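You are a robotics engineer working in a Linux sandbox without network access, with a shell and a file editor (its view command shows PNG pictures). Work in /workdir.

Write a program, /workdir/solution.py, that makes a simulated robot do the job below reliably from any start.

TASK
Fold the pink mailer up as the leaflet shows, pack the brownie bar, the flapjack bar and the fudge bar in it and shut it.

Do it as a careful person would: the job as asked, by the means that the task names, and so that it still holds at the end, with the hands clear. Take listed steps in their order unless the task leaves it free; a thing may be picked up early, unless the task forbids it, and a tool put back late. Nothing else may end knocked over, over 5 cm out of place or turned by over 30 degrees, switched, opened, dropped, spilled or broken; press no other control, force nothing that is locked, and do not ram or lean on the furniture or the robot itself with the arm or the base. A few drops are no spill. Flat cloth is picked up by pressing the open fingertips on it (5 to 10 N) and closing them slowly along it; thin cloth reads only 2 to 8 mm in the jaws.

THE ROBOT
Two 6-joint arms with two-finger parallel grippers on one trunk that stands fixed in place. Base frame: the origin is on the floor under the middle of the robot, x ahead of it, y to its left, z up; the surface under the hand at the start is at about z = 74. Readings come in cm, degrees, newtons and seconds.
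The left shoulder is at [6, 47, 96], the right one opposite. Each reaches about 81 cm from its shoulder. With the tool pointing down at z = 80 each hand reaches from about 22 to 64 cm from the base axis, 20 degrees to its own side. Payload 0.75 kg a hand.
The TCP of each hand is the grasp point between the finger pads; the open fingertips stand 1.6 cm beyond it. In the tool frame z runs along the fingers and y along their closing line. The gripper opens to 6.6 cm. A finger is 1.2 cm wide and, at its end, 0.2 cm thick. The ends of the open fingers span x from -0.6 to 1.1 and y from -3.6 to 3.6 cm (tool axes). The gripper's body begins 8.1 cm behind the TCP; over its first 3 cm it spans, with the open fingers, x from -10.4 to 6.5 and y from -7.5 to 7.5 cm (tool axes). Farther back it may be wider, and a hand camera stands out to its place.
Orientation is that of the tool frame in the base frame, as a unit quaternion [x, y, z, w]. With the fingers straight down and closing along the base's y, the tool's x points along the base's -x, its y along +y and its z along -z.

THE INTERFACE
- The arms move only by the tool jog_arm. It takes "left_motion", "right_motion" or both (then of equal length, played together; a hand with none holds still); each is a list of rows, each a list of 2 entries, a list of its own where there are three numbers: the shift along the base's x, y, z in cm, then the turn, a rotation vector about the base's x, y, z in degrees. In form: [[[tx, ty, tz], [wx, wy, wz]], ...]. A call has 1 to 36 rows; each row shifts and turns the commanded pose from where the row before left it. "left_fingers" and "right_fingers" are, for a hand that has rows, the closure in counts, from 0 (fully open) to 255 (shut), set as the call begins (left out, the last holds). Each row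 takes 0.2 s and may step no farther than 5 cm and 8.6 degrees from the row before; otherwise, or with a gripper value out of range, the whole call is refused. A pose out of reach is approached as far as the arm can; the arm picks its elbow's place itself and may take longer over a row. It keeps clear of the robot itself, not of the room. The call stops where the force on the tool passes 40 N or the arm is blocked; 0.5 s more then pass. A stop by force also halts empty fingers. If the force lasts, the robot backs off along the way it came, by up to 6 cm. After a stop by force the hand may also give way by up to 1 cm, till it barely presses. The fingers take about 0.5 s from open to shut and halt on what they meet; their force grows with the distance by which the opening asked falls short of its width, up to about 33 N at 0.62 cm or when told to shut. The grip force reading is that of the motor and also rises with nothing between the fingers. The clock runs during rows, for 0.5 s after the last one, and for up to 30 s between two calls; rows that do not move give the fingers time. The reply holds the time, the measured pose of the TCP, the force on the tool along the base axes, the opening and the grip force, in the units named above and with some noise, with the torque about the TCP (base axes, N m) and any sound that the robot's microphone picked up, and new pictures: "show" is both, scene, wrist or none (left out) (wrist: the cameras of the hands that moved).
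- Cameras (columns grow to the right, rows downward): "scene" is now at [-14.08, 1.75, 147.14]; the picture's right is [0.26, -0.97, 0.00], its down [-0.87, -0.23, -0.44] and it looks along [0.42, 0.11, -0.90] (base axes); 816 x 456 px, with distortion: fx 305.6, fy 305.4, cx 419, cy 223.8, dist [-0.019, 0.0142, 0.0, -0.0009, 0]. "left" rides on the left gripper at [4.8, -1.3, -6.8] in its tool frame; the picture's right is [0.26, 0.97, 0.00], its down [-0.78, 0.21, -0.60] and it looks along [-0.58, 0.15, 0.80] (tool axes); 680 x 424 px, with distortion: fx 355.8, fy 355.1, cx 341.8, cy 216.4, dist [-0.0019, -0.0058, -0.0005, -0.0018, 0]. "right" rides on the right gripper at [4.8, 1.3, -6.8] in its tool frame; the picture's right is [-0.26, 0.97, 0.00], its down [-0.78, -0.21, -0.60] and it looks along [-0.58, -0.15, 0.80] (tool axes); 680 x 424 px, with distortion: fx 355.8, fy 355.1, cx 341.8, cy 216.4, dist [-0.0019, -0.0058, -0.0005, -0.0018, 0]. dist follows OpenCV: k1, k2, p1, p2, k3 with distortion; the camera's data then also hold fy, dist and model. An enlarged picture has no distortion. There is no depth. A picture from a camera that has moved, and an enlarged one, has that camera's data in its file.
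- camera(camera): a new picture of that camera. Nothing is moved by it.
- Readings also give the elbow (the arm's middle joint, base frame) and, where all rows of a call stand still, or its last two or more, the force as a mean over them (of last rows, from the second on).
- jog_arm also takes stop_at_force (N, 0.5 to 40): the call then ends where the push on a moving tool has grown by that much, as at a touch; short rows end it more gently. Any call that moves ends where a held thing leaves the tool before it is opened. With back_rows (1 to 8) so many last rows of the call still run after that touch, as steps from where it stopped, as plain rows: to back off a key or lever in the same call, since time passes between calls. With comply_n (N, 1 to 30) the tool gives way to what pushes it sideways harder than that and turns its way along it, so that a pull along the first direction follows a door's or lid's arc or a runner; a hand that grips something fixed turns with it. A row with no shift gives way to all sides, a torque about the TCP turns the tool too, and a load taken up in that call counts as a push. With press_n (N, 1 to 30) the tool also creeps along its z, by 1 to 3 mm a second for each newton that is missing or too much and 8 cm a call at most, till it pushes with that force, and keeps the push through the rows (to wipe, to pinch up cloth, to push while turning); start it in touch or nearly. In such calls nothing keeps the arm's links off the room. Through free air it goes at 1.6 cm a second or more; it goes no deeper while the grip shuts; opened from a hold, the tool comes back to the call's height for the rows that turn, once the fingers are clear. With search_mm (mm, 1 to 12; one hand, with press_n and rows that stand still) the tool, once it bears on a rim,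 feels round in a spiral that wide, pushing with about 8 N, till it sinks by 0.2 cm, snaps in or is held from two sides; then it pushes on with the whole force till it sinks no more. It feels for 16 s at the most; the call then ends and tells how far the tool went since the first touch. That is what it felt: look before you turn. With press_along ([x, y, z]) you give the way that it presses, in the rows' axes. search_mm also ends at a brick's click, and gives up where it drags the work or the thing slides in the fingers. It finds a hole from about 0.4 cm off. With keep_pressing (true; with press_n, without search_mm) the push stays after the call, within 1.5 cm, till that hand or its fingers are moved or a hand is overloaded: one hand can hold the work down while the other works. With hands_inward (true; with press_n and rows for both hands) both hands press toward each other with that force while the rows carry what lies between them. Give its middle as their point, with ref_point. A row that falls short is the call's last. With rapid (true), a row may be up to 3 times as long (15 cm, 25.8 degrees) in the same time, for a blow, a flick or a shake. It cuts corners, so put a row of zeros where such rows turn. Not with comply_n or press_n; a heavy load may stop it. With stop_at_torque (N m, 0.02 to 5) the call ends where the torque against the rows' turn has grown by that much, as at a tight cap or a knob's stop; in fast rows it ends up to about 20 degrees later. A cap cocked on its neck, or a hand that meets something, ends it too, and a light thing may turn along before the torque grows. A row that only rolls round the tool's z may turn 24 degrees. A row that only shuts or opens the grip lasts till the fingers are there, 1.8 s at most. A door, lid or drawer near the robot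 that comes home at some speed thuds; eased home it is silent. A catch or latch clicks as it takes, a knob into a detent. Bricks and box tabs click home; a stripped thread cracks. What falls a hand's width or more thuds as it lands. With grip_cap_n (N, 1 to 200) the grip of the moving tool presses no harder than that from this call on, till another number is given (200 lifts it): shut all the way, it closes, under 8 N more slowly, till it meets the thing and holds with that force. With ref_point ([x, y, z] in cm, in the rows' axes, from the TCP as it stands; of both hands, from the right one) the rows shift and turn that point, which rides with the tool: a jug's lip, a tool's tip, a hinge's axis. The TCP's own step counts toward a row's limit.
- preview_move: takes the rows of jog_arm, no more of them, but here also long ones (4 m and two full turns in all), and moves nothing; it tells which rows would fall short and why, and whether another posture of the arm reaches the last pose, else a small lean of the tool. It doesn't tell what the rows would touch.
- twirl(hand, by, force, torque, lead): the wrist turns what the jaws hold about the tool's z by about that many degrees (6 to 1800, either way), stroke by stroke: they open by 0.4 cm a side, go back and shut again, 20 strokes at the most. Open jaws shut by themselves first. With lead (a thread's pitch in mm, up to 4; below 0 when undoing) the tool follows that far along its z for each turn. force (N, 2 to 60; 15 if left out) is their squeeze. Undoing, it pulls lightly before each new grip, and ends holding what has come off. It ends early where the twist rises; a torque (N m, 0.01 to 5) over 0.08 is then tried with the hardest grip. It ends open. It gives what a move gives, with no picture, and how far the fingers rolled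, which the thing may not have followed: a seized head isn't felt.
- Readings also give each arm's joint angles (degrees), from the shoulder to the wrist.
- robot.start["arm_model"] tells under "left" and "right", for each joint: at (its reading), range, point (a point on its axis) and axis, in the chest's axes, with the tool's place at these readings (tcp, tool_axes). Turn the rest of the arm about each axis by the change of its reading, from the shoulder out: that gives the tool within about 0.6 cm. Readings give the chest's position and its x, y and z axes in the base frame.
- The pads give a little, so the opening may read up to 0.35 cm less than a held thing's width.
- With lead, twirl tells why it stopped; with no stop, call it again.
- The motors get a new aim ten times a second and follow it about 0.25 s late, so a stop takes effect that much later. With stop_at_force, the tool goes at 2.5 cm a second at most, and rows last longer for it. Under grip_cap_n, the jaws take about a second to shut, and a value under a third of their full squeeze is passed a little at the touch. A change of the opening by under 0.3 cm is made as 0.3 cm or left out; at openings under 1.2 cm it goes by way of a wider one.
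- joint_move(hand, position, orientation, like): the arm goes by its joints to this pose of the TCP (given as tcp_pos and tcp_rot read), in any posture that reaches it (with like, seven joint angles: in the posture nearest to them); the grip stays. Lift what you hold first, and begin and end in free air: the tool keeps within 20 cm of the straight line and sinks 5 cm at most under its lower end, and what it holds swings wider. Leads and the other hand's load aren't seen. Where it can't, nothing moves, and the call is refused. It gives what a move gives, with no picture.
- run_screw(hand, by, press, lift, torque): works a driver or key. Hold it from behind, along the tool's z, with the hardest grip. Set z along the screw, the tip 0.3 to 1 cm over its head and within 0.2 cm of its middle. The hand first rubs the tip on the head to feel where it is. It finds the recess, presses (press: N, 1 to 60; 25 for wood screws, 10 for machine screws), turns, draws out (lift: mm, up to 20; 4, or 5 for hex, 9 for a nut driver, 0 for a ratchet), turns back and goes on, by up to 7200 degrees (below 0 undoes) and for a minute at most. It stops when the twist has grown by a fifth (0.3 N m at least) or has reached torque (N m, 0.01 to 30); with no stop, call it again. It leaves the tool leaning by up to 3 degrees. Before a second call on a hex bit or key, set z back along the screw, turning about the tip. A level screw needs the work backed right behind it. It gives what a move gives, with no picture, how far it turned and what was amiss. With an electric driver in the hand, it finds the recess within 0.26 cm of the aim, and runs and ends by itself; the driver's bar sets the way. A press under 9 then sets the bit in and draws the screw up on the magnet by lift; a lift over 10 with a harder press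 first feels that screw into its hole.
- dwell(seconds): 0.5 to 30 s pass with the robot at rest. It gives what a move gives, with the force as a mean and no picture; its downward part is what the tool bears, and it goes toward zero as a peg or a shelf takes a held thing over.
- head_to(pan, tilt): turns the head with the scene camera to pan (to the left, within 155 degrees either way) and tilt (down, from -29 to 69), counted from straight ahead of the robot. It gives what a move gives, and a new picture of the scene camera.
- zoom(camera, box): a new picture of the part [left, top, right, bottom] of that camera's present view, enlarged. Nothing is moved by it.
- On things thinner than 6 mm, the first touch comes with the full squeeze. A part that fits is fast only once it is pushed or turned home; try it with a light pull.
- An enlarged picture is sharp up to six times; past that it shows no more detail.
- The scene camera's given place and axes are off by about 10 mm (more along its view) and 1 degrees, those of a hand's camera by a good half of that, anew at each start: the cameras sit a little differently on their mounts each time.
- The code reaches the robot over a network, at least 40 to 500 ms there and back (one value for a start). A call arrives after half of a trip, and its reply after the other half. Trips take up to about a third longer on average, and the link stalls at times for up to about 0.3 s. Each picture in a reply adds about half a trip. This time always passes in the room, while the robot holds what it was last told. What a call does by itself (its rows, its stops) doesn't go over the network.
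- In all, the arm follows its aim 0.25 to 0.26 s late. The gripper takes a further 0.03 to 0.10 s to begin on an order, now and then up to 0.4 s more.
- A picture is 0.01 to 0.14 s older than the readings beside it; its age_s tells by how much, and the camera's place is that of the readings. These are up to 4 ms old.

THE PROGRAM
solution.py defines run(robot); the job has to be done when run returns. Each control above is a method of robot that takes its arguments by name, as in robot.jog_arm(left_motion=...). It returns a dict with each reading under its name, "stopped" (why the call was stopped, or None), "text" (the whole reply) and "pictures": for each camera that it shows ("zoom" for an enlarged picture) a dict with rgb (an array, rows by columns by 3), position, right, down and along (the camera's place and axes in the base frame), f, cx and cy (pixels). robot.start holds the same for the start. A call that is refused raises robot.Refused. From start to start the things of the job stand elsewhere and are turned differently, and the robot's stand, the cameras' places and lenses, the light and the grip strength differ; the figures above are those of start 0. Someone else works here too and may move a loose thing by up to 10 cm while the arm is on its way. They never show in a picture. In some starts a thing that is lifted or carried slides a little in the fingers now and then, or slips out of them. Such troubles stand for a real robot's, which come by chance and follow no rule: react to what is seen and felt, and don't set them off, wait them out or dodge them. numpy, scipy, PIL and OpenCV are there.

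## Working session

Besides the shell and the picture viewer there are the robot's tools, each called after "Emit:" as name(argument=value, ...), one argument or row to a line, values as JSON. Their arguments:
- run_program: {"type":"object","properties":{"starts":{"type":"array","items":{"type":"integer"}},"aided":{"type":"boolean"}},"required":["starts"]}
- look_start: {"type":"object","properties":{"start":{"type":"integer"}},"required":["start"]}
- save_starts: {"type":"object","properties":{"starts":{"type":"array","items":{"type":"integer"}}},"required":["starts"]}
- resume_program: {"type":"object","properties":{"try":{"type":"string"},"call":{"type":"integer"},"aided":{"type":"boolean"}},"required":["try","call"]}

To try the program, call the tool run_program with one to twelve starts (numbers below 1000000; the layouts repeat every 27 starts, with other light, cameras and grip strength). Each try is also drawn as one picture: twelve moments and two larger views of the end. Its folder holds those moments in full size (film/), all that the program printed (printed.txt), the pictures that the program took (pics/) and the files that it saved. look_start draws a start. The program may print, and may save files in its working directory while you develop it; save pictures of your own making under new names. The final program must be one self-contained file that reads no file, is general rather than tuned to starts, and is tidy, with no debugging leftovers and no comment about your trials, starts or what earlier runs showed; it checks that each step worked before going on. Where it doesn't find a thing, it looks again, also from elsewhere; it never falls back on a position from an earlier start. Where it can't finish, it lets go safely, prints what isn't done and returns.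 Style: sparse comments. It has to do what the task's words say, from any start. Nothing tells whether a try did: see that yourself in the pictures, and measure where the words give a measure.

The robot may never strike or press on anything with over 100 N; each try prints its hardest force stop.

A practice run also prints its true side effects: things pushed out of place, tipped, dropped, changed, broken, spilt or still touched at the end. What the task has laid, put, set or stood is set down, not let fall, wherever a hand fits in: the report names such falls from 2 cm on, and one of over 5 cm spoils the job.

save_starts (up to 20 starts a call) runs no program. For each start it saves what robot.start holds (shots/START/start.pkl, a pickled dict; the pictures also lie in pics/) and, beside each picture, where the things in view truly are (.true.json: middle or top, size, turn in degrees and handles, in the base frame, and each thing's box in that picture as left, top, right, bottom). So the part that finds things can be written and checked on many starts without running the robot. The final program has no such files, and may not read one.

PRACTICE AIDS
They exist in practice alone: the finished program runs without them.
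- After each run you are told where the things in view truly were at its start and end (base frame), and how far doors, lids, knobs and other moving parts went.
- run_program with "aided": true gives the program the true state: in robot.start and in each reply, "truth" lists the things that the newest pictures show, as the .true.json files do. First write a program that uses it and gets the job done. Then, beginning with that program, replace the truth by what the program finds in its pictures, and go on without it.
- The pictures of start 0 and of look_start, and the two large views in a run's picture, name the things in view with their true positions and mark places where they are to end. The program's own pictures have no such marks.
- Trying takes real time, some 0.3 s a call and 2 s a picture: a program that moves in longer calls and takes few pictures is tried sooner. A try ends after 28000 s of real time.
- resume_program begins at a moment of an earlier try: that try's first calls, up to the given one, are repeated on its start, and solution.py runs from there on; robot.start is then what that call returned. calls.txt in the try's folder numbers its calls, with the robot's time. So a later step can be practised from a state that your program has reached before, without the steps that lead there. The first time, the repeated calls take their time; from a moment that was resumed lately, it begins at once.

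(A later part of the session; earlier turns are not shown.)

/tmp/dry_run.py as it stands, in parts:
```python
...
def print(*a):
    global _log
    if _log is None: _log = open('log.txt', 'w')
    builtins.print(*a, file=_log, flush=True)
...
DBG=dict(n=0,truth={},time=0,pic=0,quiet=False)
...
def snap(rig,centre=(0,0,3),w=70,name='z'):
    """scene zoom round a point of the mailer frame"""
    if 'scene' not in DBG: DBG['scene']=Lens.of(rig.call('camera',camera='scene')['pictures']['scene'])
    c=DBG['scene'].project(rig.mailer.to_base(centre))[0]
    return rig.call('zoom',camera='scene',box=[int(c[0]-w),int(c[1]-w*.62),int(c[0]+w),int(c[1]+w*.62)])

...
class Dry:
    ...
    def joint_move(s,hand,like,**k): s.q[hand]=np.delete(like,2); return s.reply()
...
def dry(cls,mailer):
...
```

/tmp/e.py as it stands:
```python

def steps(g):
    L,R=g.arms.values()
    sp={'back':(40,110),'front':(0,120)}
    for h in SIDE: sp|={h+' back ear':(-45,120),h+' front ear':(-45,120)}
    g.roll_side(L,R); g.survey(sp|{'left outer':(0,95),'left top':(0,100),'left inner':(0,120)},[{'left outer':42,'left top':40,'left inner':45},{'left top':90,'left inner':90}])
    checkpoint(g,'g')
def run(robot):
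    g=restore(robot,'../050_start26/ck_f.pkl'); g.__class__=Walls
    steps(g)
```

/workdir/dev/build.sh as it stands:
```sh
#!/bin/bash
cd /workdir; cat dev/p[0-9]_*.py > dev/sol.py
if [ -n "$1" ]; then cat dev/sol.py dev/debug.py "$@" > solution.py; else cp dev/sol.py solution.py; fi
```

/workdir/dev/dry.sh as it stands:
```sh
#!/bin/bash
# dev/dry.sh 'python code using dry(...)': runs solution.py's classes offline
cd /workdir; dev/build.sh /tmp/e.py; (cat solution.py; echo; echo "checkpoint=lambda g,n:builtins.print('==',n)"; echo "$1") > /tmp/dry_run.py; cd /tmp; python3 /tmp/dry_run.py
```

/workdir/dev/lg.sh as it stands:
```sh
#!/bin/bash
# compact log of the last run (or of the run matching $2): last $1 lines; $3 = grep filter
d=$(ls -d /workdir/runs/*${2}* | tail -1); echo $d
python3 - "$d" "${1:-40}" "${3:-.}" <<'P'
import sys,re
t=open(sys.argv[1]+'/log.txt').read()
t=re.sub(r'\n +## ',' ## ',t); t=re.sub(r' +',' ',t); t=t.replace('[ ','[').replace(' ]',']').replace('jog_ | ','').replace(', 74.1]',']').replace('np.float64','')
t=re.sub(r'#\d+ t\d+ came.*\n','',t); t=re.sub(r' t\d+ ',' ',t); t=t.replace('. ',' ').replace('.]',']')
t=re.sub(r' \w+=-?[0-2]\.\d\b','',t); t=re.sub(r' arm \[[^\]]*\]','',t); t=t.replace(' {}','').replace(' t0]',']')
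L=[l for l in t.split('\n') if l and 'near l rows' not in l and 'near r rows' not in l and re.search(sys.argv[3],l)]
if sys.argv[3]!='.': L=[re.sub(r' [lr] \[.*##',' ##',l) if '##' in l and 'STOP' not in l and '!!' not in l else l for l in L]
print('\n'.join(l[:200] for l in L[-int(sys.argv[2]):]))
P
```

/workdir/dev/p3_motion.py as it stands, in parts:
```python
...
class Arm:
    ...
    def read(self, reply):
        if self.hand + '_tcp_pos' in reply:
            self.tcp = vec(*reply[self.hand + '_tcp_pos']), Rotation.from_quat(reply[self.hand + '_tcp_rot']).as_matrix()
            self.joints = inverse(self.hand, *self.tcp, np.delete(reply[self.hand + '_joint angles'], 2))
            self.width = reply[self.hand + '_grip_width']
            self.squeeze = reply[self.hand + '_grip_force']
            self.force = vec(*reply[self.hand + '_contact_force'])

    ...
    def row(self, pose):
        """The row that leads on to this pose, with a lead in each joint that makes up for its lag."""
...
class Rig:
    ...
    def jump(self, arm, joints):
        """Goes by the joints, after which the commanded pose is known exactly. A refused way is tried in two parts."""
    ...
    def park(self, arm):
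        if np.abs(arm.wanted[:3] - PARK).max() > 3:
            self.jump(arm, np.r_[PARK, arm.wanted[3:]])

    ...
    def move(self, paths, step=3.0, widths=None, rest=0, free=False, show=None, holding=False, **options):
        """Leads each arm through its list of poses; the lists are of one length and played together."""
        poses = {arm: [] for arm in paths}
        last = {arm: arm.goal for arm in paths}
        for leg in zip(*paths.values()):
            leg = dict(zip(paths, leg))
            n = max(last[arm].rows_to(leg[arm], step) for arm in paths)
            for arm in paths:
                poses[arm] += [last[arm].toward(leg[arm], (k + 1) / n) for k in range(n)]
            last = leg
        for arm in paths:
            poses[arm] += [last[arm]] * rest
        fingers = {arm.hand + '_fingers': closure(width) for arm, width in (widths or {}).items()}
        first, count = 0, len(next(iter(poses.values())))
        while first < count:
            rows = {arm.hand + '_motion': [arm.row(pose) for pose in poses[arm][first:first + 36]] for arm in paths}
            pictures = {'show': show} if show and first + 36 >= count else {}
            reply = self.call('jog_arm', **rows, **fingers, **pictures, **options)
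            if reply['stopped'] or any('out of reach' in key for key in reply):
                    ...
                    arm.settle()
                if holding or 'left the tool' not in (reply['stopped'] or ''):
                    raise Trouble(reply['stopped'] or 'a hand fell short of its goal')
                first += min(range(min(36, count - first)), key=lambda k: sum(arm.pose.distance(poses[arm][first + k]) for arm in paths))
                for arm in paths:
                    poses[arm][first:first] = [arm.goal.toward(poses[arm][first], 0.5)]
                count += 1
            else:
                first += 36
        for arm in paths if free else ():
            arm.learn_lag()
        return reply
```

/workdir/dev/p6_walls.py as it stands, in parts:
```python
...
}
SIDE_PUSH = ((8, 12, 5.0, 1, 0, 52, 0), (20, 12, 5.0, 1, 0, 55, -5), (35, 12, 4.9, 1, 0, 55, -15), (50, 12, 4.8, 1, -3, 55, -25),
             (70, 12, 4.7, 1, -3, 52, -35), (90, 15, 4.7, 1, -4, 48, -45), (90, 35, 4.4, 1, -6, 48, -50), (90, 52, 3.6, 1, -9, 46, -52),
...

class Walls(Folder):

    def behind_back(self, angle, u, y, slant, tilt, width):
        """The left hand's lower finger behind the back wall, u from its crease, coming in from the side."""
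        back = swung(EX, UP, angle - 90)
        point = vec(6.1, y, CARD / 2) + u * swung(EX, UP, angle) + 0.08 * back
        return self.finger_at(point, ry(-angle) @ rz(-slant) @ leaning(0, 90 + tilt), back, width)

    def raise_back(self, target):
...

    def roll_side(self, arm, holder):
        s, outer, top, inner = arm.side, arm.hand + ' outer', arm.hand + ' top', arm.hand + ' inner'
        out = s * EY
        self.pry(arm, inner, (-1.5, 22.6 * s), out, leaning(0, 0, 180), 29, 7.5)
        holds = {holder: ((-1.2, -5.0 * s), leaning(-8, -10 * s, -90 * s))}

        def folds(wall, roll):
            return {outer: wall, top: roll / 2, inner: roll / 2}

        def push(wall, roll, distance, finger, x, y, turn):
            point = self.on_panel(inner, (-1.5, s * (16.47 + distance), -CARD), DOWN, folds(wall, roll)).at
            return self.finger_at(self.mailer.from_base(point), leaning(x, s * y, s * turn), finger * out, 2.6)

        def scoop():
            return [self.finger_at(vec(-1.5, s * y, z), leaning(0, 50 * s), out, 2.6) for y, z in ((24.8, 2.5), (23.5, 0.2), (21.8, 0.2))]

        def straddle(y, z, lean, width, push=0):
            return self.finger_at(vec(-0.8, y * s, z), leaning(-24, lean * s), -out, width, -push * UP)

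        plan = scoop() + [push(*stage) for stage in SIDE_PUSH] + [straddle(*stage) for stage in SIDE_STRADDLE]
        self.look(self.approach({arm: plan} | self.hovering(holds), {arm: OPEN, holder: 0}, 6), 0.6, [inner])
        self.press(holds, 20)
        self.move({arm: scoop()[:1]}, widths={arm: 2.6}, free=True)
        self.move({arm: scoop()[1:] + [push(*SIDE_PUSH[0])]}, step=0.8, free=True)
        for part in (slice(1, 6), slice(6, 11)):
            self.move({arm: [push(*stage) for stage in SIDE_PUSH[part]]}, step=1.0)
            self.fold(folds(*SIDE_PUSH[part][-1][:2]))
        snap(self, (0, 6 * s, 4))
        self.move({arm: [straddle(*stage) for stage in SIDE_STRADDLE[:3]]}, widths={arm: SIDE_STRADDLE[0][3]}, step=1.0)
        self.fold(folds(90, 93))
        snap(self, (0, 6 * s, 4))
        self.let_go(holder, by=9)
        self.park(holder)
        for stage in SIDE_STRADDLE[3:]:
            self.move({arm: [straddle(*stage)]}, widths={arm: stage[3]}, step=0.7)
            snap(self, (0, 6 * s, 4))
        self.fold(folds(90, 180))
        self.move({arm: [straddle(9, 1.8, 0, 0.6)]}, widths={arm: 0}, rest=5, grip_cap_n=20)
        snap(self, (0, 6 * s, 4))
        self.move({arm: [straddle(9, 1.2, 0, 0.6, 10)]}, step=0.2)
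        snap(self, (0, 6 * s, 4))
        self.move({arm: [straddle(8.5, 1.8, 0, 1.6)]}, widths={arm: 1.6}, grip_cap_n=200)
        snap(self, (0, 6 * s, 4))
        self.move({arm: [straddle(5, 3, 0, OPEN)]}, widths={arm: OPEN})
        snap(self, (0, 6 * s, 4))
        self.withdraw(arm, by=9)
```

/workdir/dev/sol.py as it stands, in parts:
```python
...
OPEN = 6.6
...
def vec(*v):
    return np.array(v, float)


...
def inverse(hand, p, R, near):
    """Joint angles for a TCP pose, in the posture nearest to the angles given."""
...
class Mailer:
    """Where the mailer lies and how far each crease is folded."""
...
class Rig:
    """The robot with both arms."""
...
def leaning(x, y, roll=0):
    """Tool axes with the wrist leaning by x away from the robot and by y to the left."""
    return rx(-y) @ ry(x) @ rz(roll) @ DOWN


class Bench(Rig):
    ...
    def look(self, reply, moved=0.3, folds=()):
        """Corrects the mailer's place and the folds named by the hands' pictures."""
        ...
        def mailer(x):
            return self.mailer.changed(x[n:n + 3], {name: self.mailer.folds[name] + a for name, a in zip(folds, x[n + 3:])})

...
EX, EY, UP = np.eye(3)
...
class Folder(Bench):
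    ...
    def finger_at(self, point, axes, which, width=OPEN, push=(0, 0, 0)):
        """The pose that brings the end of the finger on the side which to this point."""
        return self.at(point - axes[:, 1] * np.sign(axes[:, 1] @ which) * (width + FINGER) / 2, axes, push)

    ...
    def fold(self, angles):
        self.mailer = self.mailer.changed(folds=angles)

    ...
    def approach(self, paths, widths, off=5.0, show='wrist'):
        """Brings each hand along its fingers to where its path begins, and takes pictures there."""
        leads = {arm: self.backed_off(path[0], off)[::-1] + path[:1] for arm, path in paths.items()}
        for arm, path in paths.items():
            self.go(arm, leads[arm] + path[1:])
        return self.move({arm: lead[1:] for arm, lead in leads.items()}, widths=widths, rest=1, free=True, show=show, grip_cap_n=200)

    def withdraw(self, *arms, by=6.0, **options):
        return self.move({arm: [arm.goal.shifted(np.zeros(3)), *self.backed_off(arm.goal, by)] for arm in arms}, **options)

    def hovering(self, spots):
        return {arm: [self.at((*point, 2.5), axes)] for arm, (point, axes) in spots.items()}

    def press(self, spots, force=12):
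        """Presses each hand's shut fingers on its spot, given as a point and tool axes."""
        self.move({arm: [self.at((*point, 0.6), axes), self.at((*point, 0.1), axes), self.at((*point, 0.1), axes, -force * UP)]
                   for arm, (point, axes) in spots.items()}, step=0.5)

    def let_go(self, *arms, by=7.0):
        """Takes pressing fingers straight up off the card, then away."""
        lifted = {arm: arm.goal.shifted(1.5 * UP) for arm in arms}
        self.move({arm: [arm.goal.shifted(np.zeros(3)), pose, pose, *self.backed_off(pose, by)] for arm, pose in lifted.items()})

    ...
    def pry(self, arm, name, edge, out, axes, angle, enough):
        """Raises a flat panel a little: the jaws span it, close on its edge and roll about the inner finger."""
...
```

```bash
cd /workdir; grep -rhoa "the held thing left the tool[^\"|]*" runs/0[45]*/ --include=*.txt | sort | uniq -c | head -5; grep -n -B1 -A3 "STOP" runs/04[1-4]*/log.txt | cut -c1-220 | head -40
```

```text
      5 the held thing left the tool; the commanded pose is now the 
runs/041_start26/log.txt-70-      ## [[41.3, 3.8, 74.3] -2 t1] B=86 Lid=-0.5 rfe=-34 lbe=115 rbe=-1.2 ro=1.3 rt=0.3 lw=8.8
runs/041_start26/log.txt:71:#164 t419 jog_ | l [5.69 7.88 4.61] e[-0.24  0.33  0.04] F[-3.  2.  2.] w1.21/1 STOP stopped in row 3 (left hand): the held thing left the tool; the commanded pose is now the 
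runs/041_start26/log.txt-72-#165 t419 zoom
runs/041_start26/log.txt-73-      ## [[41.2, 3.9, 74.1] -1 t0] B=89 rfe=-34 lbe=172 rbe=-1.2 lo=0.6 rt=0.3 lw=8.9
runs/041_start26/log.txt-74-#166 t420 jog_ | l [5.84 7.86 4.75] e[ 0.16 -0.01  0.13] F[-1.  1. -6.] w6.58/0
--
runs/042_start26/log.txt-36-#145 t373 jog_ | l [4.78 7.76 4.61] e[-0.03  0.21 -0.04] F[-8.  4.  5.] w3.81/0
runs/042_start26/log.txt:37:#146 t376 jog_ | l [6.1  7.86 4.41] e[-0.21  0.31 -0.16] F[-4.  2.  1.] w0.41/5 STOP stopped in row 3 (left hand): the held thing left the tool; the commanded pose is now the 
runs/042_start26/log.txt-38-#147 t377 jog_ | l [6.74 7.55 4.88] e[0.42 0.   0.31] F[-4.  2. -3.] w0.42/5
runs/042_start26/log.txt-39-   near l rows hem<turn_ear B79 d405/l.wing=0.4
runs/042_start26/log.txt-40-#148 t378 jog_ | l [6.76 7.34 4.96] e[ 0.45 -0.21  0.39] F[ 1.  1. -4.] w6.60/0
--
runs/043_start26/log.txt-2-#202 t497 jog_ | r [ -0.07 -13.65   0.11] e[-0.07  0.35  0.01] F[-3. -3. 17.] w0.00/24
runs/043_start26/log.txt:3:#203 t499 jog_ | l [-11.63  13.63   1.1 ] e[-5.95  4.28 -0.9 ] F[ 2.  2. -0.] w6.60/1 STOP stopped in row 6 (left hand): the force on the tool passed its limit at 42 N (the readings
```

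```bash
cd /workdir
python3 - <<'E'
p='/workdir/dev/p3_motion.py'; s=open(p).read()
a=s.index("                for arm in paths:\n                    poses[arm][first:first]"); b=s.index("            else:\n                first += 36")
s=s[:a]+'''                for arm in paths:
                    arm.row(poses[arm][first])
                    self.jump(arm, inverse(arm.hand, *arm.aim, arm.wanted))
'''+s[b:]
open(p,'w').write(s)
p='/workdir/dev/p6_walls.py'; s=open(p).read()
a=s.index("SIDE_PUSH = "); b=s.index("class Walls")
s=s[:a]+'''# The outer finger's way at a side wall: Y, Z, the hand's lean and its opening.
SIDE_SCOOP = ((24.8, 2.5, 50), (23.5, 0.2, 50), (21.8, 0.2, 50), (21.2, 2.9, 52), (19.6, 5.6, 54), (16.5, 7.7, 55), (13.2, 8.3, 55),
              (10.9, 8.25, 55), (9.55, 7.95, 52))
SIDE_AGAIN = ((17, 3, 58), (13.5, 3.2, 58), (11.5, 4.7, 58), (9.8, 5.4, 58), (9.7, 7.0, 58))
SIDE_CREASE = ((9.25, 7.75, 50), (8.75, 7.4, 48), (8.4, 6.9, 46), (8.4, 6.4, 46), (8.6, 7.3, 50), (9.2, 7.6, 55), (9.7, 7.0, 60),
               (9.8, 5.6, 62), (9.8, 4.3, 55), (9.8, 4.2, 42))
SIDE_CLOSE = ((9.85, 4.1, 24, 5.4), (9.85, 3.5, 14, 4.0), (9.85, 2.9, 6, 2.8), (9.85, 2.2, 0, 1.6), (9.8, 1.8, 0, 0.9))


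'''+s[b:]
a=s.index("    def roll_side")
s=s[:a]+'''    def roll_side(self, arm, holder):
        """Raises an outer wall, creases its top, and rolls the inner wall down between the jaws."""
        s, outer, top, inner = arm.side, arm.hand + ' outer', arm.hand + ' top', arm.hand + ' inner'
        flat = self.mailer.folds[outer] < 20
        if flat:
            self.pry(arm, inner, (-1.5, 22.6 * s), s * EY, leaning(0, 0, 180), 29, 7.5)
        holds = {holder: ((-1.2, -5.0 * s), leaning(-8, -10 * s, -90 * s))}

        def pose(y, z, lean, width=OPEN, push=0):
            axes = leaning(np.interp(y, (10, 20), (-24, -5)), lean * s)
            return self.finger_at(vec(np.interp(lean, (20, 50), (-0.8, -1.5)), y * s, z), axes, s * EY, width, -push * UP)

        def poses(stages):
            return [pose(*stage) for stage in stages]

        rise = SIDE_SCOOP if flat else SIDE_AGAIN
        reply = self.approach({arm: poses(rise + SIDE_CREASE + SIDE_CLOSE)} | self.hovering(holds), {arm: OPEN, holder: 0}, 6)
        self.look(reply, 0.6, [inner] * flat)
        self.press(holds, 20)
        self.move({arm: poses(rise)}, step=0.9, free=True)
        self.fold({outer: 90, top: 20, inner: 20})
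        snap(self, (0, 6 * s, 4))
        self.move({arm: poses(SIDE_CREASE[:2])}, step=0.4)
        snap(self, (0, 6 * s, 4))
        self.move({arm: poses(SIDE_CREASE[2:4])}, step=0.4)
        snap(self, (0, 6 * s, 4))
        self.move({arm: poses(SIDE_CREASE[4:])}, step=0.7)
        self.fold({top: 40, inner: 35})
        snap(self, (0, 6 * s, 4))
        self.let_go(holder, by=9)
        self.park(holder)
        for stage in SIDE_CLOSE:
            self.move({arm: [pose(*stage)]}, widths={arm: stage[3]}, step=0.7)
            self.fold({top: 90, inner: 90})
            snap(self, (0, 6 * s, 4))
        self.move({arm: [pose(9.75, 1.8, 0, 0.6)]}, widths={arm: 0}, rest=5, grip_cap_n=20)
        snap(self, (0, 6 * s, 4))
        self.move({arm: [pose(9.75, 1.2, 0, 0.6, 10)]}, step=0.2)
        snap(self, (0, 6 * s, 4))
        self.move({arm: [pose(10.25, 1.8, 0, 1.6)]}, widths={arm: 1.6}, grip_cap_n=200)
        snap(self, (0, 6 * s, 4))
        self.move({arm: [pose(12, 3, 0)]}, widths={arm: OPEN})
        snap(self, (0, 6 * s, 4))
        self.withdraw(arm, by=9)
'''
open(p,'w').write(s)
E
dev/dry.sh "g=dry(Walls,Mailer(41.6,0,-1,{'back':90,'front':90,'left back ear':91,'right back ear':91,'left front ear':91,'right front ear':91})); DBG['lim']=0.8; steps(g); g.roll_side(*list(g.arms.values())[::-1]); g.fold({'left outer':45,'left top':40,'left inner':45}); steps(g)" 2>&1 | cut -c1-200
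```

```text
   near l rows pry<roll_side B90 rail/l.front ear=0.3
   near l rows pry<roll_side B90 rail/l.front ear=0.3
   near l rows roll_side B90  LIMIT [-199.  -11.  100.] [-44.  -3. 251.] SINGULAR
   near l rows roll_side B90  LIMIT [-207.  -23.  254.] [-202.  -14.  257.]
   near l rows roll_side B90  LIMIT [-210.  -33.  257.] [-208.  -26.  257.]
   near l rows roll_side B90  LIMIT [-212.  -39.  257.] [-211.  -36.  257.]
   near l rows roll_side B90  LIMIT [-212.  -38.  258.] [-212.  -38.  258.]
   near l rows roll_side B90  LIMIT [-212.  -38.  258.] [-212.  -38.  258.]
   near l rows roll_side B90  LIMIT [-213.  -38.  258.] [-212.  -37.  258.]
   near l rows roll_side B90  LIMIT [-212.  -38.  257.] [-211.  -38.  258.]
   near l rows roll_side B90 d405/lid=0.6 d405/l.wing=0.6 LIMIT [-204.  -43.  250.] [-204.  -43.  250.]
   near l rows withdraw<roll_side B90 d405/l.wing=0.6 d405/lid=0.6 LIMIT [-204.  -53.  248.] [-202.  -43.  251.]
   near l jump park<<lambda> B90  LIMIT [-202.  -53.  251.] [-202.  -53.  251.]
== g
   near r rows pry<roll_side B90 rail/r.front ear=0.3
   near r rows pry<roll_side B90 rail/r.front ear=0.3
   near l jump go<approach<roll_side B90  LIMIT [-202.  -53.  143.] [ -0.  48. 251.]
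   near r rows roll_side B90  SINGULAR
   near r rows roll_side B90 d405/r.wing=0.6 d405/lid=0.6
   near r rows withdraw<roll_side B90 d405/lid=0.6 d405/r.wing=0.6
   near l rows roll_side B90  LIMIT [-199.  -11.  100.] [-44.  -3. 251.] SINGULAR
   near l rows roll_side B90  LIMIT [-207.  -23.  254.] [-202.  -14.  257.]
   near l rows roll_side B90  LIMIT [-210.  -33.  257.] [-208.  -26.  257.]
   near l rows roll_side B90  LIMIT [-212.  -39.  257.] [-211.  -36.  257.]
   near l rows roll_side B90  LIMIT [-212.  -38.  258.] [-212.  -38.  258.]
   near l rows roll_side B90  LIMIT [-212.  -38.  258.] [-212.  -38.  258.]
   near l rows roll_side B90  LIMIT [-213.  -38.  258.] [-212.  -37.  258.]
   near l rows roll_side B90  LIMIT [-212.  -38.  257.] [-211.  -38.  258.]
   near l rows roll_side B90 d405/l.wing=0.6 d405/lid=0.6 LIMIT [-204.  -43.  250.] [-204.  -43.  250.]
   near l rows withdraw<roll_side B90 d405/lid=0.6 d405/l.wing=0.6 LIMIT [-204.  -53.  248.] [-202.  -43.  251.]
   near l jump park<<lambda> B90  LIMIT [-202.  -53.  251.] [-202.  -53.  251.]
== g
```

```bash
cd /workdir; python3 - <<'E'
p='/workdir/dev/p6_walls.py'; s=open(p).read()
s=s.replace('''            axes = leaning(np.interp(y, (10, 20), (-24, -5)), lean * s)
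            return self.finger_at(vec(np.interp(lean, (20, 50), (-0.8, -1.5)), y * s, z), axes, s * EY, width, -push * UP)
''','''            return self.finger_at(vec(-1.6, y * s, z), leaning(-2, lean * s, 180), s * EY, width, -push * UP)
''')
open(p,'w').write(s)
E
cat > /tmp/t.py <<'E'
g=dry(Walls,Mailer(41.6,0,-1,{'back':90,'front':90,'left back ear':91,'right back ear':91,'left front ear':91,'right front ear':91})); DBG['lim']=0.8
L,R=g.arms.values()
_m2=Rig.move
def mv(self,paths,*a,**k):
    r=_m2(self,paths,*a,**k)
    for arm in paths:
        if arm is L: Q=np.array(arm.trace); builtins.print('     ',Q[:,3:].min(0).round(),Q[:,3:].max(0).round())
    return r
Rig.move=mv
g.fold({'left inner':10}); steps(g); Rig.move=_m2; g.roll_side(R,L); g.fold({'left outer':45,'left top':40,'left inner':45}); steps(g)
E
dev/dry.sh "$(cat /tmp/t.py)" 2>&1 | cut -c1-200
```

```text
      [   1.   52. -144.] [   1.   57. -142.]
      [-110.  -54.  -53.] [-101.  -49.  -48.]
      [-101.  -49.  -57.] [-94. -40. -31.]
      [-105.  -40.  -29.] [-100.  -37.  -23.]
      [-109.  -37.  -22.] [-107.  -36.  -20.]
      [-112.  -49.  -52.] [-81. -34. -19.]
      [-152.  -37.  -12.] [-119.  -33.   22.]
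      [-168.  -44.   26.] [-157.  -39.   37.]
   near l rows mv<roll_side B90  LIMIT [-177.  -51.   40.] [-171.  -46.   45.]
      [-177.  -51.   40.] [-171.  -46.   45.]
   near l rows mv<roll_side B90  LIMIT [-182.  -57.   47.] [-179.  -54.   49.]
      [-182.  -57.   47.] [-179.  -54.   49.]
   near l rows mv<roll_side B90  LIMIT [-182.  -56.   49.] [-182.  -56.   49.]
      [-182.  -56.   49.] [-182.  -56.   49.]
   near l rows mv<roll_side B90  LIMIT [-182.  -56.   49.] [-182.  -56.   49.]
      [-182.  -56.   49.] [-182.  -56.   49.]
   near l rows mv<roll_side B90  LIMIT [-182.  -56.   49.] [-182.  -55.   49.]
      [-182.  -56.   49.] [-182.  -55.   49.]
   near l rows mv<roll_side B90  LIMIT [-182.  -56.   49.] [-182.  -55.   49.]
      [-182.  -56.   49.] [-182.  -55.   49.]
   near l rows mv<roll_side B90  LIMIT [-182.  -58.   49.] [-182.  -58.   49.]
      [-182.  -58.   49.] [-182.  -58.   49.]
   near l rows mv<withdraw<roll_side B90  LIMIT [-182.  -69.   49.] [-182.  -58.   52.]
      [-182.  -70.   49.] [-182.  -58.   52.]
   near l jump park<<lambda> B90  LIMIT [-182.  -69.   52.] [-182.  -69.   52.]
== g
   near r rows pry<roll_side B90 rail/r.front ear=0.3
   near r rows pry<roll_side B90 rail/r.front ear=0.3
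   near l jump go<approach<roll_side B90  LIMIT [-182.  -69.   52.] [ -0.  48. 143.]
   near r rows roll_side B90  LIMIT [-177.  -51.   42.] [-171.  -46.   47.]
   near r rows roll_side B90  LIMIT [-182.  -56.   49.] [-179.  -54.   51.]
   near r rows roll_side B90  LIMIT [-182.  -56.   51.] [-182.  -56.   51.]
   near r rows roll_side B90  LIMIT [-182.  -55.   51.] [-182.  -55.   51.]
   near r rows roll_side B90  LIMIT [-182.  -55.   51.] [-182.  -55.   51.]
   near r rows roll_side B90  LIMIT [-182.  -55.   51.] [-182.  -55.   51.]
   near r rows roll_side B90  LIMIT [-182.  -58.   51.] [-182.  -58.   51.]
   near r rows withdraw<roll_side B90  LIMIT [-182.  -69.   51.] [-182.  -58.   54.]
   near r jump park<go<approach B90  LIMIT [-182.  -69.   54.] [-182.  -69.   54.]
   near r jump go<approach<roll_side B90  LIMIT [-182.  -69.   54.] [ -1.  48. 146.]
   near l rows roll_side B90  LIMIT [-177.  -51.   40.] [-171.  -46.   45.]
   near l rows roll_side B90  LIMIT [-182.  -57.   47.] [-179.  -54.   49.]
   near l rows roll_side B90  LIMIT [-182.  -56.   49.] [-182.  -56.   49.]
   near l rows roll_side B90  LIMIT [-182.  -56.   49.] [-182.  -56.   49.]
   near l rows roll_side B90  LIMIT [-182.  -56.   49.] [-182.  -55.   49.]
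   near l rows roll_side B90  LIMIT [-182.  -56.   49.] [-182.  -55.   49.]
   near l rows roll_side B90  LIMIT [-182.  -58.   49.] [-182.  -58.   49.]
   near l rows withdraw<roll_side B90  LIMIT [-182.  -69.   49.] [-182.  -58.   52.]
   near l jump park<<lambda> B90  LIMIT [-182.  -69.   52.] [-182.  -69.   52.]
== g
```

```bash
cd /workdir; python3 - <<'E'
p='/workdir/dev/p6_walls.py'; s=open(p).read()
s=s.replace('''            return self.finger_at(vec(-1.6, y * s, z), leaning(-2, lean * s, 180), s * EY, width, -push * UP)
''','''            x, back = np.interp(lean, (15, 42), (-1.8, -3.3)), np.interp(lean, (15, 42), (-18, -8))
            return self.finger_at(vec(x, y * s, z), leaning(back, lean * s), s * EY, width, -push * UP)
''')
open(p,'w').write(s)
E
dev/dry.sh "$(cat /tmp/t.py)" 2>&1 | cut -c1-200
```

```text
      [   1.   52. -144.] [   1.   57. -142.]
      [ 80.  45. -64.] [ 92.  49. -58.]
      [ 92.  33. -69.] [ 99.  45. -42.]
      [ 87.  29. -40.] [ 92.  32. -33.]
      [ 83.  28. -31.] [ 85.  29. -29.]
   near l rows mv<roll_side B90 d405/l.wing=0.4
      [ 80.  26. -62.] [112.  46. -29.]
   near l rows mv<roll_side B90 d405/l.wing=0.5
      [ 15.  18. -23.] [74. 23. 37.]
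      [-11.  21.  45.] [ 7. 27. 61.]
      [-18.  30.  63.] [-14.  36.  66.]
      [-22.  39.  67.] [-20.  42.  68.]
      [-22.  41.  68.] [-22.  41.  68.]
      [-22.  41.  68.] [-22.  41.  68.]
      [-22.  40.  68.] [-22.  41.  69.]
      [-22.  41.  68.] [-22.  41.  68.]
      [-21.  44.  67.] [-21.  44.  67.]
      [-21.  44.  66.] [-19.  54.  67.]
== g
   near r rows pry<roll_side B90 rail/r.front ear=0.3
   near r rows pry<roll_side B90 rail/r.front ear=0.3
   near r rows roll_side B90 d405/r.wing=0.4
   near r rows roll_side B90 d405/r.wing=0.5
   near l rows roll_side B90 d405/l.wing=0.4
   near l rows roll_side B90 d405/l.wing=0.5
== g
```

Emit:
resume_program(
  try="050_start26",
  call=253,
  aided=true,
)

```text
start 26: the program crashed; ended at 711 s after 33 calls; force stops 1, the hardest at 43 N; side effects: bake box left inner is still touched; picture: runs/052_start26/film.png
truly, at the start (base frame, cm): pink mailer middle [31.5, -3.0, 74.1], turned -87.0 degrees; brownie bar middle [32.6, 32.6, 74.9], turned 144.0 degrees; pink mailer inside top [31.9, -2.9, 74.2], turned -87.0 degrees; flapjack bar middle [30.5, -34.2, 74.8], turned 31.0 degrees; fudge bar middle [51.3, -31.8, 74.8], turned 109.0 degrees; pink mailer left outer wall middle [30.9, 9.8, 74.1], turned to 0.0 degrees (shut 90.0, open 0.0); pink mailer left back ear middle [40.1, 9.5, 74.1], turned to 0.0 degrees (shut 90.0, open 0.0); pink mailer left wall top middle [30.7, 13.2, 74.1], turned to 0.0 degrees (shut 90.0, open 0.0); pink mailer left inner wall middle [30.6, 16.6, 74.1], turned to 0.0 degrees (shut 90.0, open 0.0); pink mailer back wall middle [40.8, -2.5, 74.1], turned to -0.0 degrees (shut 90.0, open 0.0); pink mailer left front ear middle [21.8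, 8.6, 74.1], turned to -0.0 degrees (shut 90.0, open 0.0); pink mailer left lid wing middle [49.6, 9.1, 74.1], turned to 0.0 degrees (shut 90.0, open 0.0); pink mailer right inner wall middle [32.5, -22.6, 74.1], turned to 0.0 degrees (shut 90.0, open 0.0); pink mailer right wall top middle [32.3, -19.2, 74.1], turned to 0.0 degrees (shut 90.0, open 0.0); pink mailer front wall middle [22.3, -3.4, 74.1], turned to 0.0 degrees (shut 90.0, open 0.0); pink mailer right outer wall middle [32.2, -15.7, 74.1], turned to 0.0 degrees (shut 90.0, open 0.0)
truly, at the end (base frame, cm): pink mailer middle [43.8, -1.1, 74.1], turned -83.0 degrees; brownie bar middle [32.6, 32.6, 74.9], turned 144.0 degrees; pink mailer inside top [44.2, -1.1, 74.2], turned -83.0 degrees; flapjack bar middle [30.5, -34.2, 74.8], turned 31.0 degrees; fudge bar middle [51.3, -31.8, 74.8], turned 109.0 degrees; pink mailer left wall top middle [42.6, 8.1, 80.4], turned to 104.1 degrees (shut 90.0, open 0.0); pink mailer left front ear middle [39.2, 7.7, 77.2], turned to 90.1 degrees (shut 90.0, open 0.0); pink mailer left inner wall middle [42.9, 5.8, 78.0], turned to 34.8 degrees (shut 90.0, open 0.0); pink mailer left outer wall middle [42.6, 8.4, 77.3], turned to 90.4 degrees (shut 90.0, open 0.0); pink mailer left back ear middle [46.0, 8.6, 77.2], turned to 90.1 degrees (shut 90.0, open 0.0); pink mailer front wall middle [37.7, -1.9, 77.3], turned to 89.2 degrees (shut 90.0, open 0.0); pink mailer left lid wing middle [48.6, 10.8, 86.6], turned to 1.7 degrees (shut 90.0, open 0.0); pink mailer back wall middle [49.9, -0.3, 77.3], turned to 88.4 degrees (shut 90.0, open 0.0); pink mailer lid middle [50.1, -0.3, 86.5], turned to 0.5 degrees (shut 90.0, open 0.0); pink mailer right front ear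 middle [41.6, -10.8, 77.2], turned to 90.5 degrees (shut 90.0, open 0.0); pink mailer tuck flap middle [50.3, -0.3, 95.4], turned to 0.1 degrees (shut 90.0, open 0.0)
truly, parts that move: pink mailer left outer wall turns from 90 (shut) to 0 (open) degrees: 0 at the start, 0 to 90.5 on the way, 90.4 at the end; pink mailer left back ear turns from 90 (shut) to 0 (open) degrees: 0 at the start, 0 to 92.4 on the way, 90.1 at the end; pink mailer left wall top turns from 90 (shut) to 0 (open) degrees: 0 at the start, -0.2 to 107.4 on the way, 104.1 at the end; pink mailer left inner wall turns from 90 (shut) to 0 (open) degrees: 0 at the start, 0 to 38.7 on the way, 34.8 at the end; pink mailer back wall turns from 90 (shut) to 0 (open) degrees: -0 at the start, -0 to 88.4 on the way, 88.4 at the end; pink mailer left front ear turns from 90 (shut) to 0 (open) degrees: -0 at the start, -0 to 91.7 on the way, 90.1 at the end; pink mailer left lid wing turns from 90 (shut) to 0 (open) degrees: 0 at the start, 0 to 1.7 on the way, 1.7 at the end; pink mailer right inner wall turns from 90 (shut) to 0 (open) degrees: 0 at the start, 0 to 0 on the way, 0 at the end
Traceback (most recent call last):
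  File "solution.py", line 1337, in run
    steps(g)
    ~~~~~^^^
  File "solution.py", line 1333, in steps
    g.roll_side(L,R); g.survey(sp|{'left outer':(0,95),'left top':(0,100),'left inner':(0,120)},[{'left outer':42,'left top':40,'left inner':45},{'left top':90,'left inner':90}])
    ~~~~~~~~~~~^^^^^
  File "solution.py", line 1152, in roll_side
    self.move({arm: [pose(9.75, 1.2, 0, 0.6, 10)]}, step=0.2)
    ~~~~~~~~~^^^^^^^^^^^^^^^^^^^^^^^^^^^^^^^^^^^^^^^^^^^^^^^^
  File "solution.py", line 1284, in _dbg_move
    r=_move(self,paths,*a,**k)
  File "solution.py", line 700, in move
    raise Trouble(reply['stopped'] or 'a hand fell short of its goal')
sol_dbg.Trouble: stopped in row 3 (left hand): the force on the tool passed its limit at 43 N (the readings are from after the stop); the commanded pose is now the measured one
```

```bash
cd /workdir; dev/lg.sh 40 | cut -c1-200
```

```text
/workdir/runs/052_start26
#256 l [-1.66 19.32 5.98] e[-0.16 -0.28 0.06] F[3 -2 3] w6.58/0 ## [[41.2, 0.4] 0] F=89 B=88 lfe=89 rfe=91 lbe=90 li=10
 look [-0.05 0.15 -0.36] [17 0] {'left inner': (10.4)} [40.5 0.53 -0.49]
#262 l [-3.65 22.42 4.97] e[-0.35 -0.21 -0.11] F[-6 2 5] w6.58/0 | r [-1.26 -4.88 2.64] e[-0.06 0.12 0.14] F[-8 -9 4] w0.00/23 ## [[41.2, 0.4] 0] F=89 B=88 rfe=91 rbe=90 li=10
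 look [0.04 0.14 0.06] [42 0] {'left inner': (10.3)} [40.54 0.66 -0.43]
#263 r [-1.15 -4.82 0.05] e[0.05 0.18 -0.05] F[-2 -2 24] w0.00/24
#264 l [-3.17 7.61 10.46] e[0.13 0.14 -0.16] F[-8 7 3] w6.58/0
#265 zoom ## [[41.3, 0.4] 0] F=89 B=88 lfe=89 rfe=91 lbe=90 rbe=90 lo=86 lt=3.8 li=15
#266 l [-3.11 6.76 10.03] e[0.19 0.28 0.12] F[-8 11 4] w6.58/0
#267 zoom ## [[41.3, 0.4] 0] F=89 B=88 lfe=90 rfe=91 lbe=90 rbe=90 lo=90 lt=10 li=20
#268 l [-3.05 6.01 9.39] e[0.25 -0.04 0.56] F[-5 6 8] w6.56/0
#269 zoom ## [[41.3, 0.4] 0] F=89 B=88 lfe=92 rfe=91 lbe=92 rbe=90 lo=90 lt=58 li=24
#270 l [-2.88 6.36 8.75] e[0.42 -0.93 2.28] F[-6 5 10] w6.44/0
#271 zoom ## [[41.3, 0.4] 0] F=89 B=88 lfe=92 rfe=91 lbe=91 rbe=90 lo=90 lt=103 li=14
#272 r [-5.4 -6.67 10.46] e[0.05 -0.1 -0.91] F[8 10 -4] w0.00/23
#274 l [-2.74 5.7 7.46] e[-0.44 -1.61 2.23] F[-11 9 18] w5.29/0
#275 zoom ## [[42.0, 0.3] 4] F=89 B=88 lfe=91 rfe=91 lbe=92 lo=89 lt=102 li=24
#276 l [-2.12 5.63 6.79] e[-0.32 -2.2 2.79] F[-11 9 23] w3.89/0
#277 zoom ## [[43.0, 0.0] 6] F=89 B=88 lfe=92 rfe=91 lbe=92 lo=90 lt=105 li=25
#278 l [-1.98 5.75 6.39] e[-0.18 -2.62 3.33] F[-9 6 25] w2.69/0
#279 zoom ## [[43.2, -0.3] 6] F=89 B=88 lfe=90 rfe=91 lbe=90 lo=90 lt=106 li=29
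#280 l [-1.85 6 6.15] e[-0.05 -2.97 3.95] F[-10 9 30] w1.55/0
#281 zoom ## [[43.3, -0.6] 7] F=89 B=88 lfe=90 rfe=91 lbe=90 lo=90 lt=107 li=34
#282 l [-1.68 6.09 6.11] e[0.12 -3.18 4.31] F[-4 -6 38] w0.92/1
#283 zoom ## [[43.5, -0.8] 7] F=89 B=88 lfe=90 rfe=91 lbe=90 lo=90 lt=107 li=34
#284 l [-1.43 6.25 6.01] e[0.37 -3.12 4.21] F[-2 -7 29] w0.00/23
#285 zoom ## [[43.8, -1.1] 7] F=89 B=88 lfe=90 rfe=90 lbe=90 lo=90 lt=104 li=39
#286 l [-1.43 6.19 6.1] e[0.37 -3.18 4.9] F[-4 5 3] w0.00/23 STOP stopped in row 3 (left hand): the force on the tool passed its limit at 43 N (the readings
```

```bash
cd /workdir
python3 - <<'E'
p='/workdir/dev/p6_walls.py'; s=open(p).read()
a=s.index("SIDE_AGAIN = "); b=s.index("class Walls")
s=s[:a]+'''SIDE_RAISE = ((17.5, 3.2, 64), (13, 3.3, 64), (9.8, 4.3, 60))
SIDE_CREASE = ((9.7, 7.2, 54), (9.25, 7.75, 50), (8.75, 7.4, 48), (8.4, 6.9, 46), (8.4, 6.4, 46))
SIDE_CLOSE = ((9.8, 4.2, 42, 4.6), (9.85, 4.0, 24, 4.6), (9.85, 3.5, 14, 4.0), (9.85, 2.9, 6, 2.8), (9.85, 2.2, 0, 1.6), (9.8, 1.8, 0, 0.9))


'''+s[b:]
a=s.index("        def poses(stages):")
b=s.index("        self.let_go(holder, by=9)")
s=s[:a]+'''        def poses(stages, *grip):
            return [pose(*stage, *grip) for stage in stages]

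        rise, width = (SIDE_SCOOP, OPEN) if flat else (SIDE_RAISE, 4.6)
        retreat = ((8.6, 8, 46), (11, 11, 52), (18, 12, 58))
        plan = poses(rise + SIDE_CREASE + retreat, width) + poses(SIDE_RAISE, 4.6) + poses(SIDE_CLOSE)
        self.look(self.approach({arm: plan} | self.hovering(holds), {arm: width, holder: 0}, 6), 0.6, [inner] * flat)
        self.press(holds, 20)
        self.move({arm: poses(rise, width)}, step=0.9, free=True)
        self.fold({outer: 90, top: 20, inner: 20})
        self.move({arm: poses(SIDE_CREASE[flat:], width) + poses(SIDE_CREASE[-1:], width, 7)}, step=0.4)
        snap(self, (0, 6 * s, 4))
        self.fold({outer: 45, top: 50, inner: 12})
        self.move({arm: poses(retreat, width)}, step=1.5, free=True)
        snap(self, (0, 6 * s, 4))
        self.move({arm: poses(SIDE_RAISE, 4.6)}, widths={arm: 4.6}, step=1.2, free=True)
        self.fold({outer: 90})
        snap(self, (0, 6 * s, 4))
'''+s[b:]
s=s.replace('''        for stage in SIDE_CLOSE:
            self.move({arm: [pose(*stage)]}, widths={arm: stage[3]}, step=0.7)
''','''        for width, stages in itertools.groupby(SIDE_CLOSE, lambda stage: stage[3]):
            self.move({arm: poses(stages)}, widths={arm: width}, step=0.8)
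''')
open(p,'w').write(s)
E
dev/dry.sh "$(cat /tmp/t.py)" 2>&1 | cut -c1-200
```

```text
      [   1.   52. -144.] [   1.   57. -142.]
      [ 80.  45. -64.] [ 92.  49. -58.]
      [ 92.  33. -69.] [ 99.  45. -42.]
      [ 83.  28. -40.] [ 92.  32. -29.]
      [ 80.  28. -47.] [ 91.  47. -26.]
      [ 93.  45. -73.] [114.  57. -51.]
   near l rows mv<roll_side B90 d405/l.wing=0.5
      [ 16.  18. -61.] [110.  41.  36.]
      [-11.  21.  44.] [ 7. 27. 61.]
      [-18.  30.  63.] [-14.  36.  66.]
      [-22.  39.  67.] [-20.  42.  68.]
      [-22.  41.  68.] [-22.  41.  68.]
      [-22.  41.  68.] [-22.  41.  68.]
      [-22.  40.  68.] [-22.  41.  69.]
      [-22.  41.  68.] [-22.  41.  68.]
      [-21.  44.  67.] [-21.  44.  67.]
      [-21.  44.  66.] [-19.  54.  67.]
== g
   near r rows pry<roll_side B90 rail/r.front ear=0.3
   near r rows pry<roll_side B90 rail/r.front ear=0.3
   near r rows roll_side B90 d405/r.wing=0.5
   near l rows roll_side B90 d405/l.wing=0.5
== g
```

Emit:
resume_program(
  try="050_start26",
  call=253,
  aided=true,
)

```text
start 26: the program crashed; ended at 729 s after 43 calls; force stops 0; side effects: none; picture: runs/053_start26/film.png
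truly, at the start (base frame, cm): pink mailer middle [31.5, -3.0, 74.1], turned -87.0 degrees; brownie bar middle [32.6, 32.6, 74.9], turned 144.0 degrees; pink mailer inside top [31.9, -2.9, 74.2], turned -87.0 degrees; flapjack bar middle [30.5, -34.2, 74.8], turned 31.0 degrees; fudge bar middle [51.3, -31.8, 74.8], turned 109.0 degrees; pink mailer left outer wall middle [30.9, 9.8, 74.1], turned to 0.0 degrees (shut 90.0, open 0.0); pink mailer left back ear middle [40.1, 9.5, 74.1], turned to 0.0 degrees (shut 90.0, open 0.0); pink mailer left wall top middle [30.7, 13.2, 74.1], turned to 0.0 degrees (shut 90.0, open 0.0); pink mailer left inner wall middle [30.6, 16.6, 74.1], turned to 0.0 degrees (shut 90.0, open 0.0); pink mailer back wall middle [40.8, -2.5, 74.1], turned to -0.0 degrees (shut 90.0, open 0.0); pink mailer left front ear middle [21.8, 8.6, 74.1], turned to -0.0 degrees (shut 90.0, open 0.0); pink mailer left lid wing middle [49.6, 9.1, 74.1], turned to 0.0 degrees (shut 90.0, open 0.0); pink mailer right inner wall middle [32.5, -22.6, 74.1], turned to 0.0 degrees (shut 90.0, open 0.0); pink mailer right wall top middle [32.3, -19.2, 74.1], turned to 0.0 degrees (shut 90.0, open 0.0); pink mailer front wall middle [22.3, -3.4, 74.1], turned to 0.0 degrees (shut 90.0, open 0.0); pink mailer right outer wall middle [32.2, -15.7, 74.1], turned to 0.0 degrees (shut 90.0, open 0.0)
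truly, at the end (base frame, cm): pink mailer middle [44.2, -9.1, 74.1], turned -81.0 degrees; brownie bar middle [32.6, 32.6, 74.9], turned 144.0 degrees; pink mailer inside top [44.6, -9.1, 74.2], turned -81.0 degrees; flapjack bar middle [30.5, -34.2, 74.8], turned 31.0 degrees; fudge bar middle [52.7, -35.3, 74.8], turned 99.0 degrees; pink mailer right lid wing middle [52.5, -19.1, 86.6], turned to 0.0 degrees (shut 90.0, open 0.0); pink mailer tuck flap middle [51.1, -8.0, 95.3], turned to 0.1 degrees (shut 90.0, open 0.0); pink mailer right inner wall middle [47.3, -28.5, 74.1], turned to -0.0 degrees (shut 90.0, open 0.0); pink mailer right front ear middle [42.3, -18.9, 77.2], turned to 90.7 degrees (shut 90.0, open 0.0); pink mailer right wall top middle [46.8, -25.2, 74.1], turned to 0.2 degrees (shut 90.0, open 0.0); pink mailer right back ear middle [49.2, -17.8, 77.3], turned to 90.2 degrees (shut 90.0, open 0.0); pink mailer right outer wall middle [46.2, -21.8, 74.1], turned to 0.2 degrees (shut 90.0, open 0.0); pink mailer lid middle [50.8, -8.1, 86.5], turned to 0.6 degrees (shut 90.0, open 0.0); pink mailer front wall middle [38.1, -10.1, 77.3], turned to 88.9 degrees (shut 90.0, open 0.0); pink mailer back wall middle [50.4, -8.2, 77.3], turned to 87.3 degrees (shut 90.0, open 0.0)
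truly, parts that move: pink mailer left outer wall turns from 90 (shut) to 0 (open) degrees: 0 at the start, 0 to 88.9 on the way, 25.4 at the end; pink mailer left back ear turns from 90 (shut) to 0 (open) degrees: 0 at the start, 0 to 90.8 on the way, 82.5 at the end; pink mailer left wall top turns from 90 (shut) to 0 (open) degrees: 0 at the start, -0.2 to 104.2 on the way, 57.1 at the end; pink mailer left inner wall turns from 90 (shut) to 0 (open) degrees: 0 at the start, 0 to 23.2 on the way, 12.9 at the end; pink mailer back wall turns from 90 (shut) to 0 (open) degrees: -0 at the start, -0 to 87.8 on the way, 87.3 at the end; pink mailer left front ear turns from 90 (shut) to 0 (open) degrees: -0 at the start, -0 to 90.8 on the way, 89.4 at the end; pink mailer left lid wing turns from 90 (shut) to 0 (open) degrees: 0 at the start, 0 to 1.7 on the way, 1.7 at the end; pink mailer right inner wall turns from 90 (shut) to 0 (open) degrees: 0 at the start, 0 to 0 on the way, -0 at the end
Traceback (most recent call last):
  File "solution.py", line 1337, in run
    steps(g)
    ~~~~~^^^
  File "solution.py", line 1333, in steps
    g.roll_side(L,R); g.survey(sp|{'left outer':(0,95),'left top':(0,100),'left inner':(0,120)},[{'left outer':42,'left top':40,'left inner':45},{'left top':90,'left inner':90}])
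                      ~~~~~~~~^^^^^^^^^^^^^^^^^^^^^^^^^^^^^^^^^^^^^^^^^^^^^^^^^^^^^^^^^^^^^^^^^^^^^^^^^^^^^^^^^^^^^^^^^^^^^^^^^^^^^^^^^^^^^^^^^^^^^^^^^^^^^^^^^^^^^^^^^^^^^^^^^^^^
  File "solution.py", line 791, in survey
    raise Trouble('the mailer does not look as it should')
sol_dbg.Trouble: the mailer does not look as it should
```

```bash
cd /workdir; dev/lg.sh 40 | cut -c1-200
```

```text
/workdir/runs/053_start26
#256 l [-1.59 19.27 5.94] e[-0.09 -0.33 0.02] F[3 -1 3] w6.58/0 ## [[41.2, 0.4] 0] F=89 B=88 lfe=89 rfe=91 lbe=90 li=10
 look [-0.08 0.16 -0.46] [17 0] {'left inner': (10.6)} [40.47 0.53 -0.59]
#262 l [-3.7 22.38 5.04] e[-0.4 -0.25 -0.05] F[-7 2 5] w6.58/0 | r [-1.27 -4.91 2.66] e[-0.07 0.09 0.16] F[-8 -9 4] w0.00/23 ## [[41.2, 0.4] 0] F=89 B=88 rfe=91 rbe=90 li=10
 look [0.12 0.11 0.26] [43 0] {'left inner': (10.4)} [40.59 0.64 -0.33]
#263 r [-1.17 -4.74 0.05] e[0.03 0.26 -0.05] F[-1 1 24] w0.00/24
#264 l [-3.17 7.63 10.48] e[0.13 0.16 -0.13] F[-8 7 3] w6.58/0
#265 l [-3.16 6.08 8.88] e[0.14 0.03 0.05] F[-5 2 7] w6.53/0
#266 zoom ## [[41.2, 0.4] 0] F=89 B=88 lfe=90 rfe=91 lbe=90 rbe=90 lo=88 lt=94 li=23
#267 l [-3.38 16.11 15.05] e[-0.08 -0.1 0.18] F[9 -5 -4] w6.58/0
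#268 zoom ## [[41.2, 0.4] 0] F=89 B=88 rfe=91 rbe=90 lt=48 li=13
#269 l [-3.33 8.94 6.1] e[-0.03 0.33 -0.26] F[-3 4 -6] w4.59/1
#270 zoom ## [[41.2, 0.4] 0] F=89 B=88 lfe=89 rfe=91 lbe=90 rbe=90 lo=82 lt=54 li=14
#271 r [-5.29 -6.76 10.49] e[0.16 -0.19 -0.89] F[9 10 -3] w0.00/23
#273 l [-2.66 7.35 5.27] e[-0.36 -0.32 0.3] F[-8 8 4] w4.57/0
#274 zoom ## [[42.8, -4.5] 6] F=89 B=87 lfe=89 rfe=91 lbe=89 lo=51 lt=91 li=22
#275 l [-2.06 7.69 4.22] e[-0.26 -0.15 0.22] F[-7 9 3] w3.98/0
#276 zoom ## [[43.7, -6.1] 6] F=89 B=88 lfe=89 rfe=91 lbe=82 lo=24 lt=101 li=23
#277 l [-2.06 8.29 3.26] e[-0.26 -0.08 0.21] F[-7 10 4] w2.75/0
#278 zoom ## [[43.8, -6.1] 6] F=89 B=88 lfe=89 rfe=91 lbe=82 lo=7.2 lt=104 li=22
#279 l [-2.01 8.9 2.52] e[-0.21 -0.07 0.32] F[-6 10 3] w1.56/0
#280 zoom ## [[43.8, -6.2] 6] F=89 B=88 lfe=89 rfe=91 lbe=82 lt=92 li=19
#281 l [-2 8.96 2] e[-0.2 -0.31 0.2] F[0 -0 4] w0.90/0
#282 zoom ## [[43.9, -6.4] 6] F=89 B=88 lfe=89 rfe=91 lbe=82 lo=11 lt=84 li=18
#283 l [-2.01 9.12 1.89] e[-0.21 -0.25 0.09] F[4 -6 -2] w0.00/24
#284 zoom ## [[43.9, -6.4] 6] F=89 B=88 lfe=89 rfe=91 lbe=82 lo=20 lt=70 li=15
#285 l [-2.42 9.88 0.42] e[-0.62 0.51 -0.78] F[-1 2 3] w0.00/24
#286 zoom ## [[43.9, -6.4] 6] F=89 B=88 lfe=89 rfe=91 lbe=82 rbe=90 lo=21 lt=67 li=14
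#287 l [-2.39 9.8 1.29] e[-0.59 0.43 -0.51] F[1 -0 -7] w1.60/0
#288 zoom ## [[43.9, -6.9] 7] F=89 B=88 lfe=89 rfe=91 lbe=82 lo=27 lt=63 li=14
#289 l [-2.42 8.36 2.8] e[-0.62 -0.26 -0.2] F[-2 0 -6] w6.60/0
#290 zoom ## [[44.2, -9.1] 9] F=89 B=87 lfe=89 rfe=91 lbe=82 lo=35 lt=65 li=14
#291 l [-5.18 8.14 11.87] e[-0.6 -0.48 0.31] F[5 -7 -4] w6.60/0
#293 zoom ## [[44.2, -9.1] 9] F=89 B=87 rfe=91 rbe=90
 survey [42.99 -5.54 8.39] off [-1.21 3.56 -0.61] (130, 100) B:68 F:90 lbe:62 lfe:63 rbe:-15 rfe:2 lo:68 lt:35 li:103
#294 zoom ## [[44.2, -9.1] 9] F=89 B=87 rfe=91 rbe=90
 survey [43.12 -6.4 8.42] off [-1.08 2.7 -0.58] (148, 122) B:57 F:89 lbe:114 lfe:53 rbe:60 rfe:1 lo:60 lt:35 li:0
#295 head ## [[44.2, -9.1] 9] F=89 B=87 rfe=91 rbe=90
#296 zoom ## [[44.2, -9.1] 9] F=89 B=87 rfe=91 rbe=90
 survey [61.84 -10.55 139.81] off [17.64 -1.45 130.81] (46, 102) B:40 F:48 lbe:-11 lfe:61 rbe:-4 rfe:28 lo:60 lt:31 li:0
```

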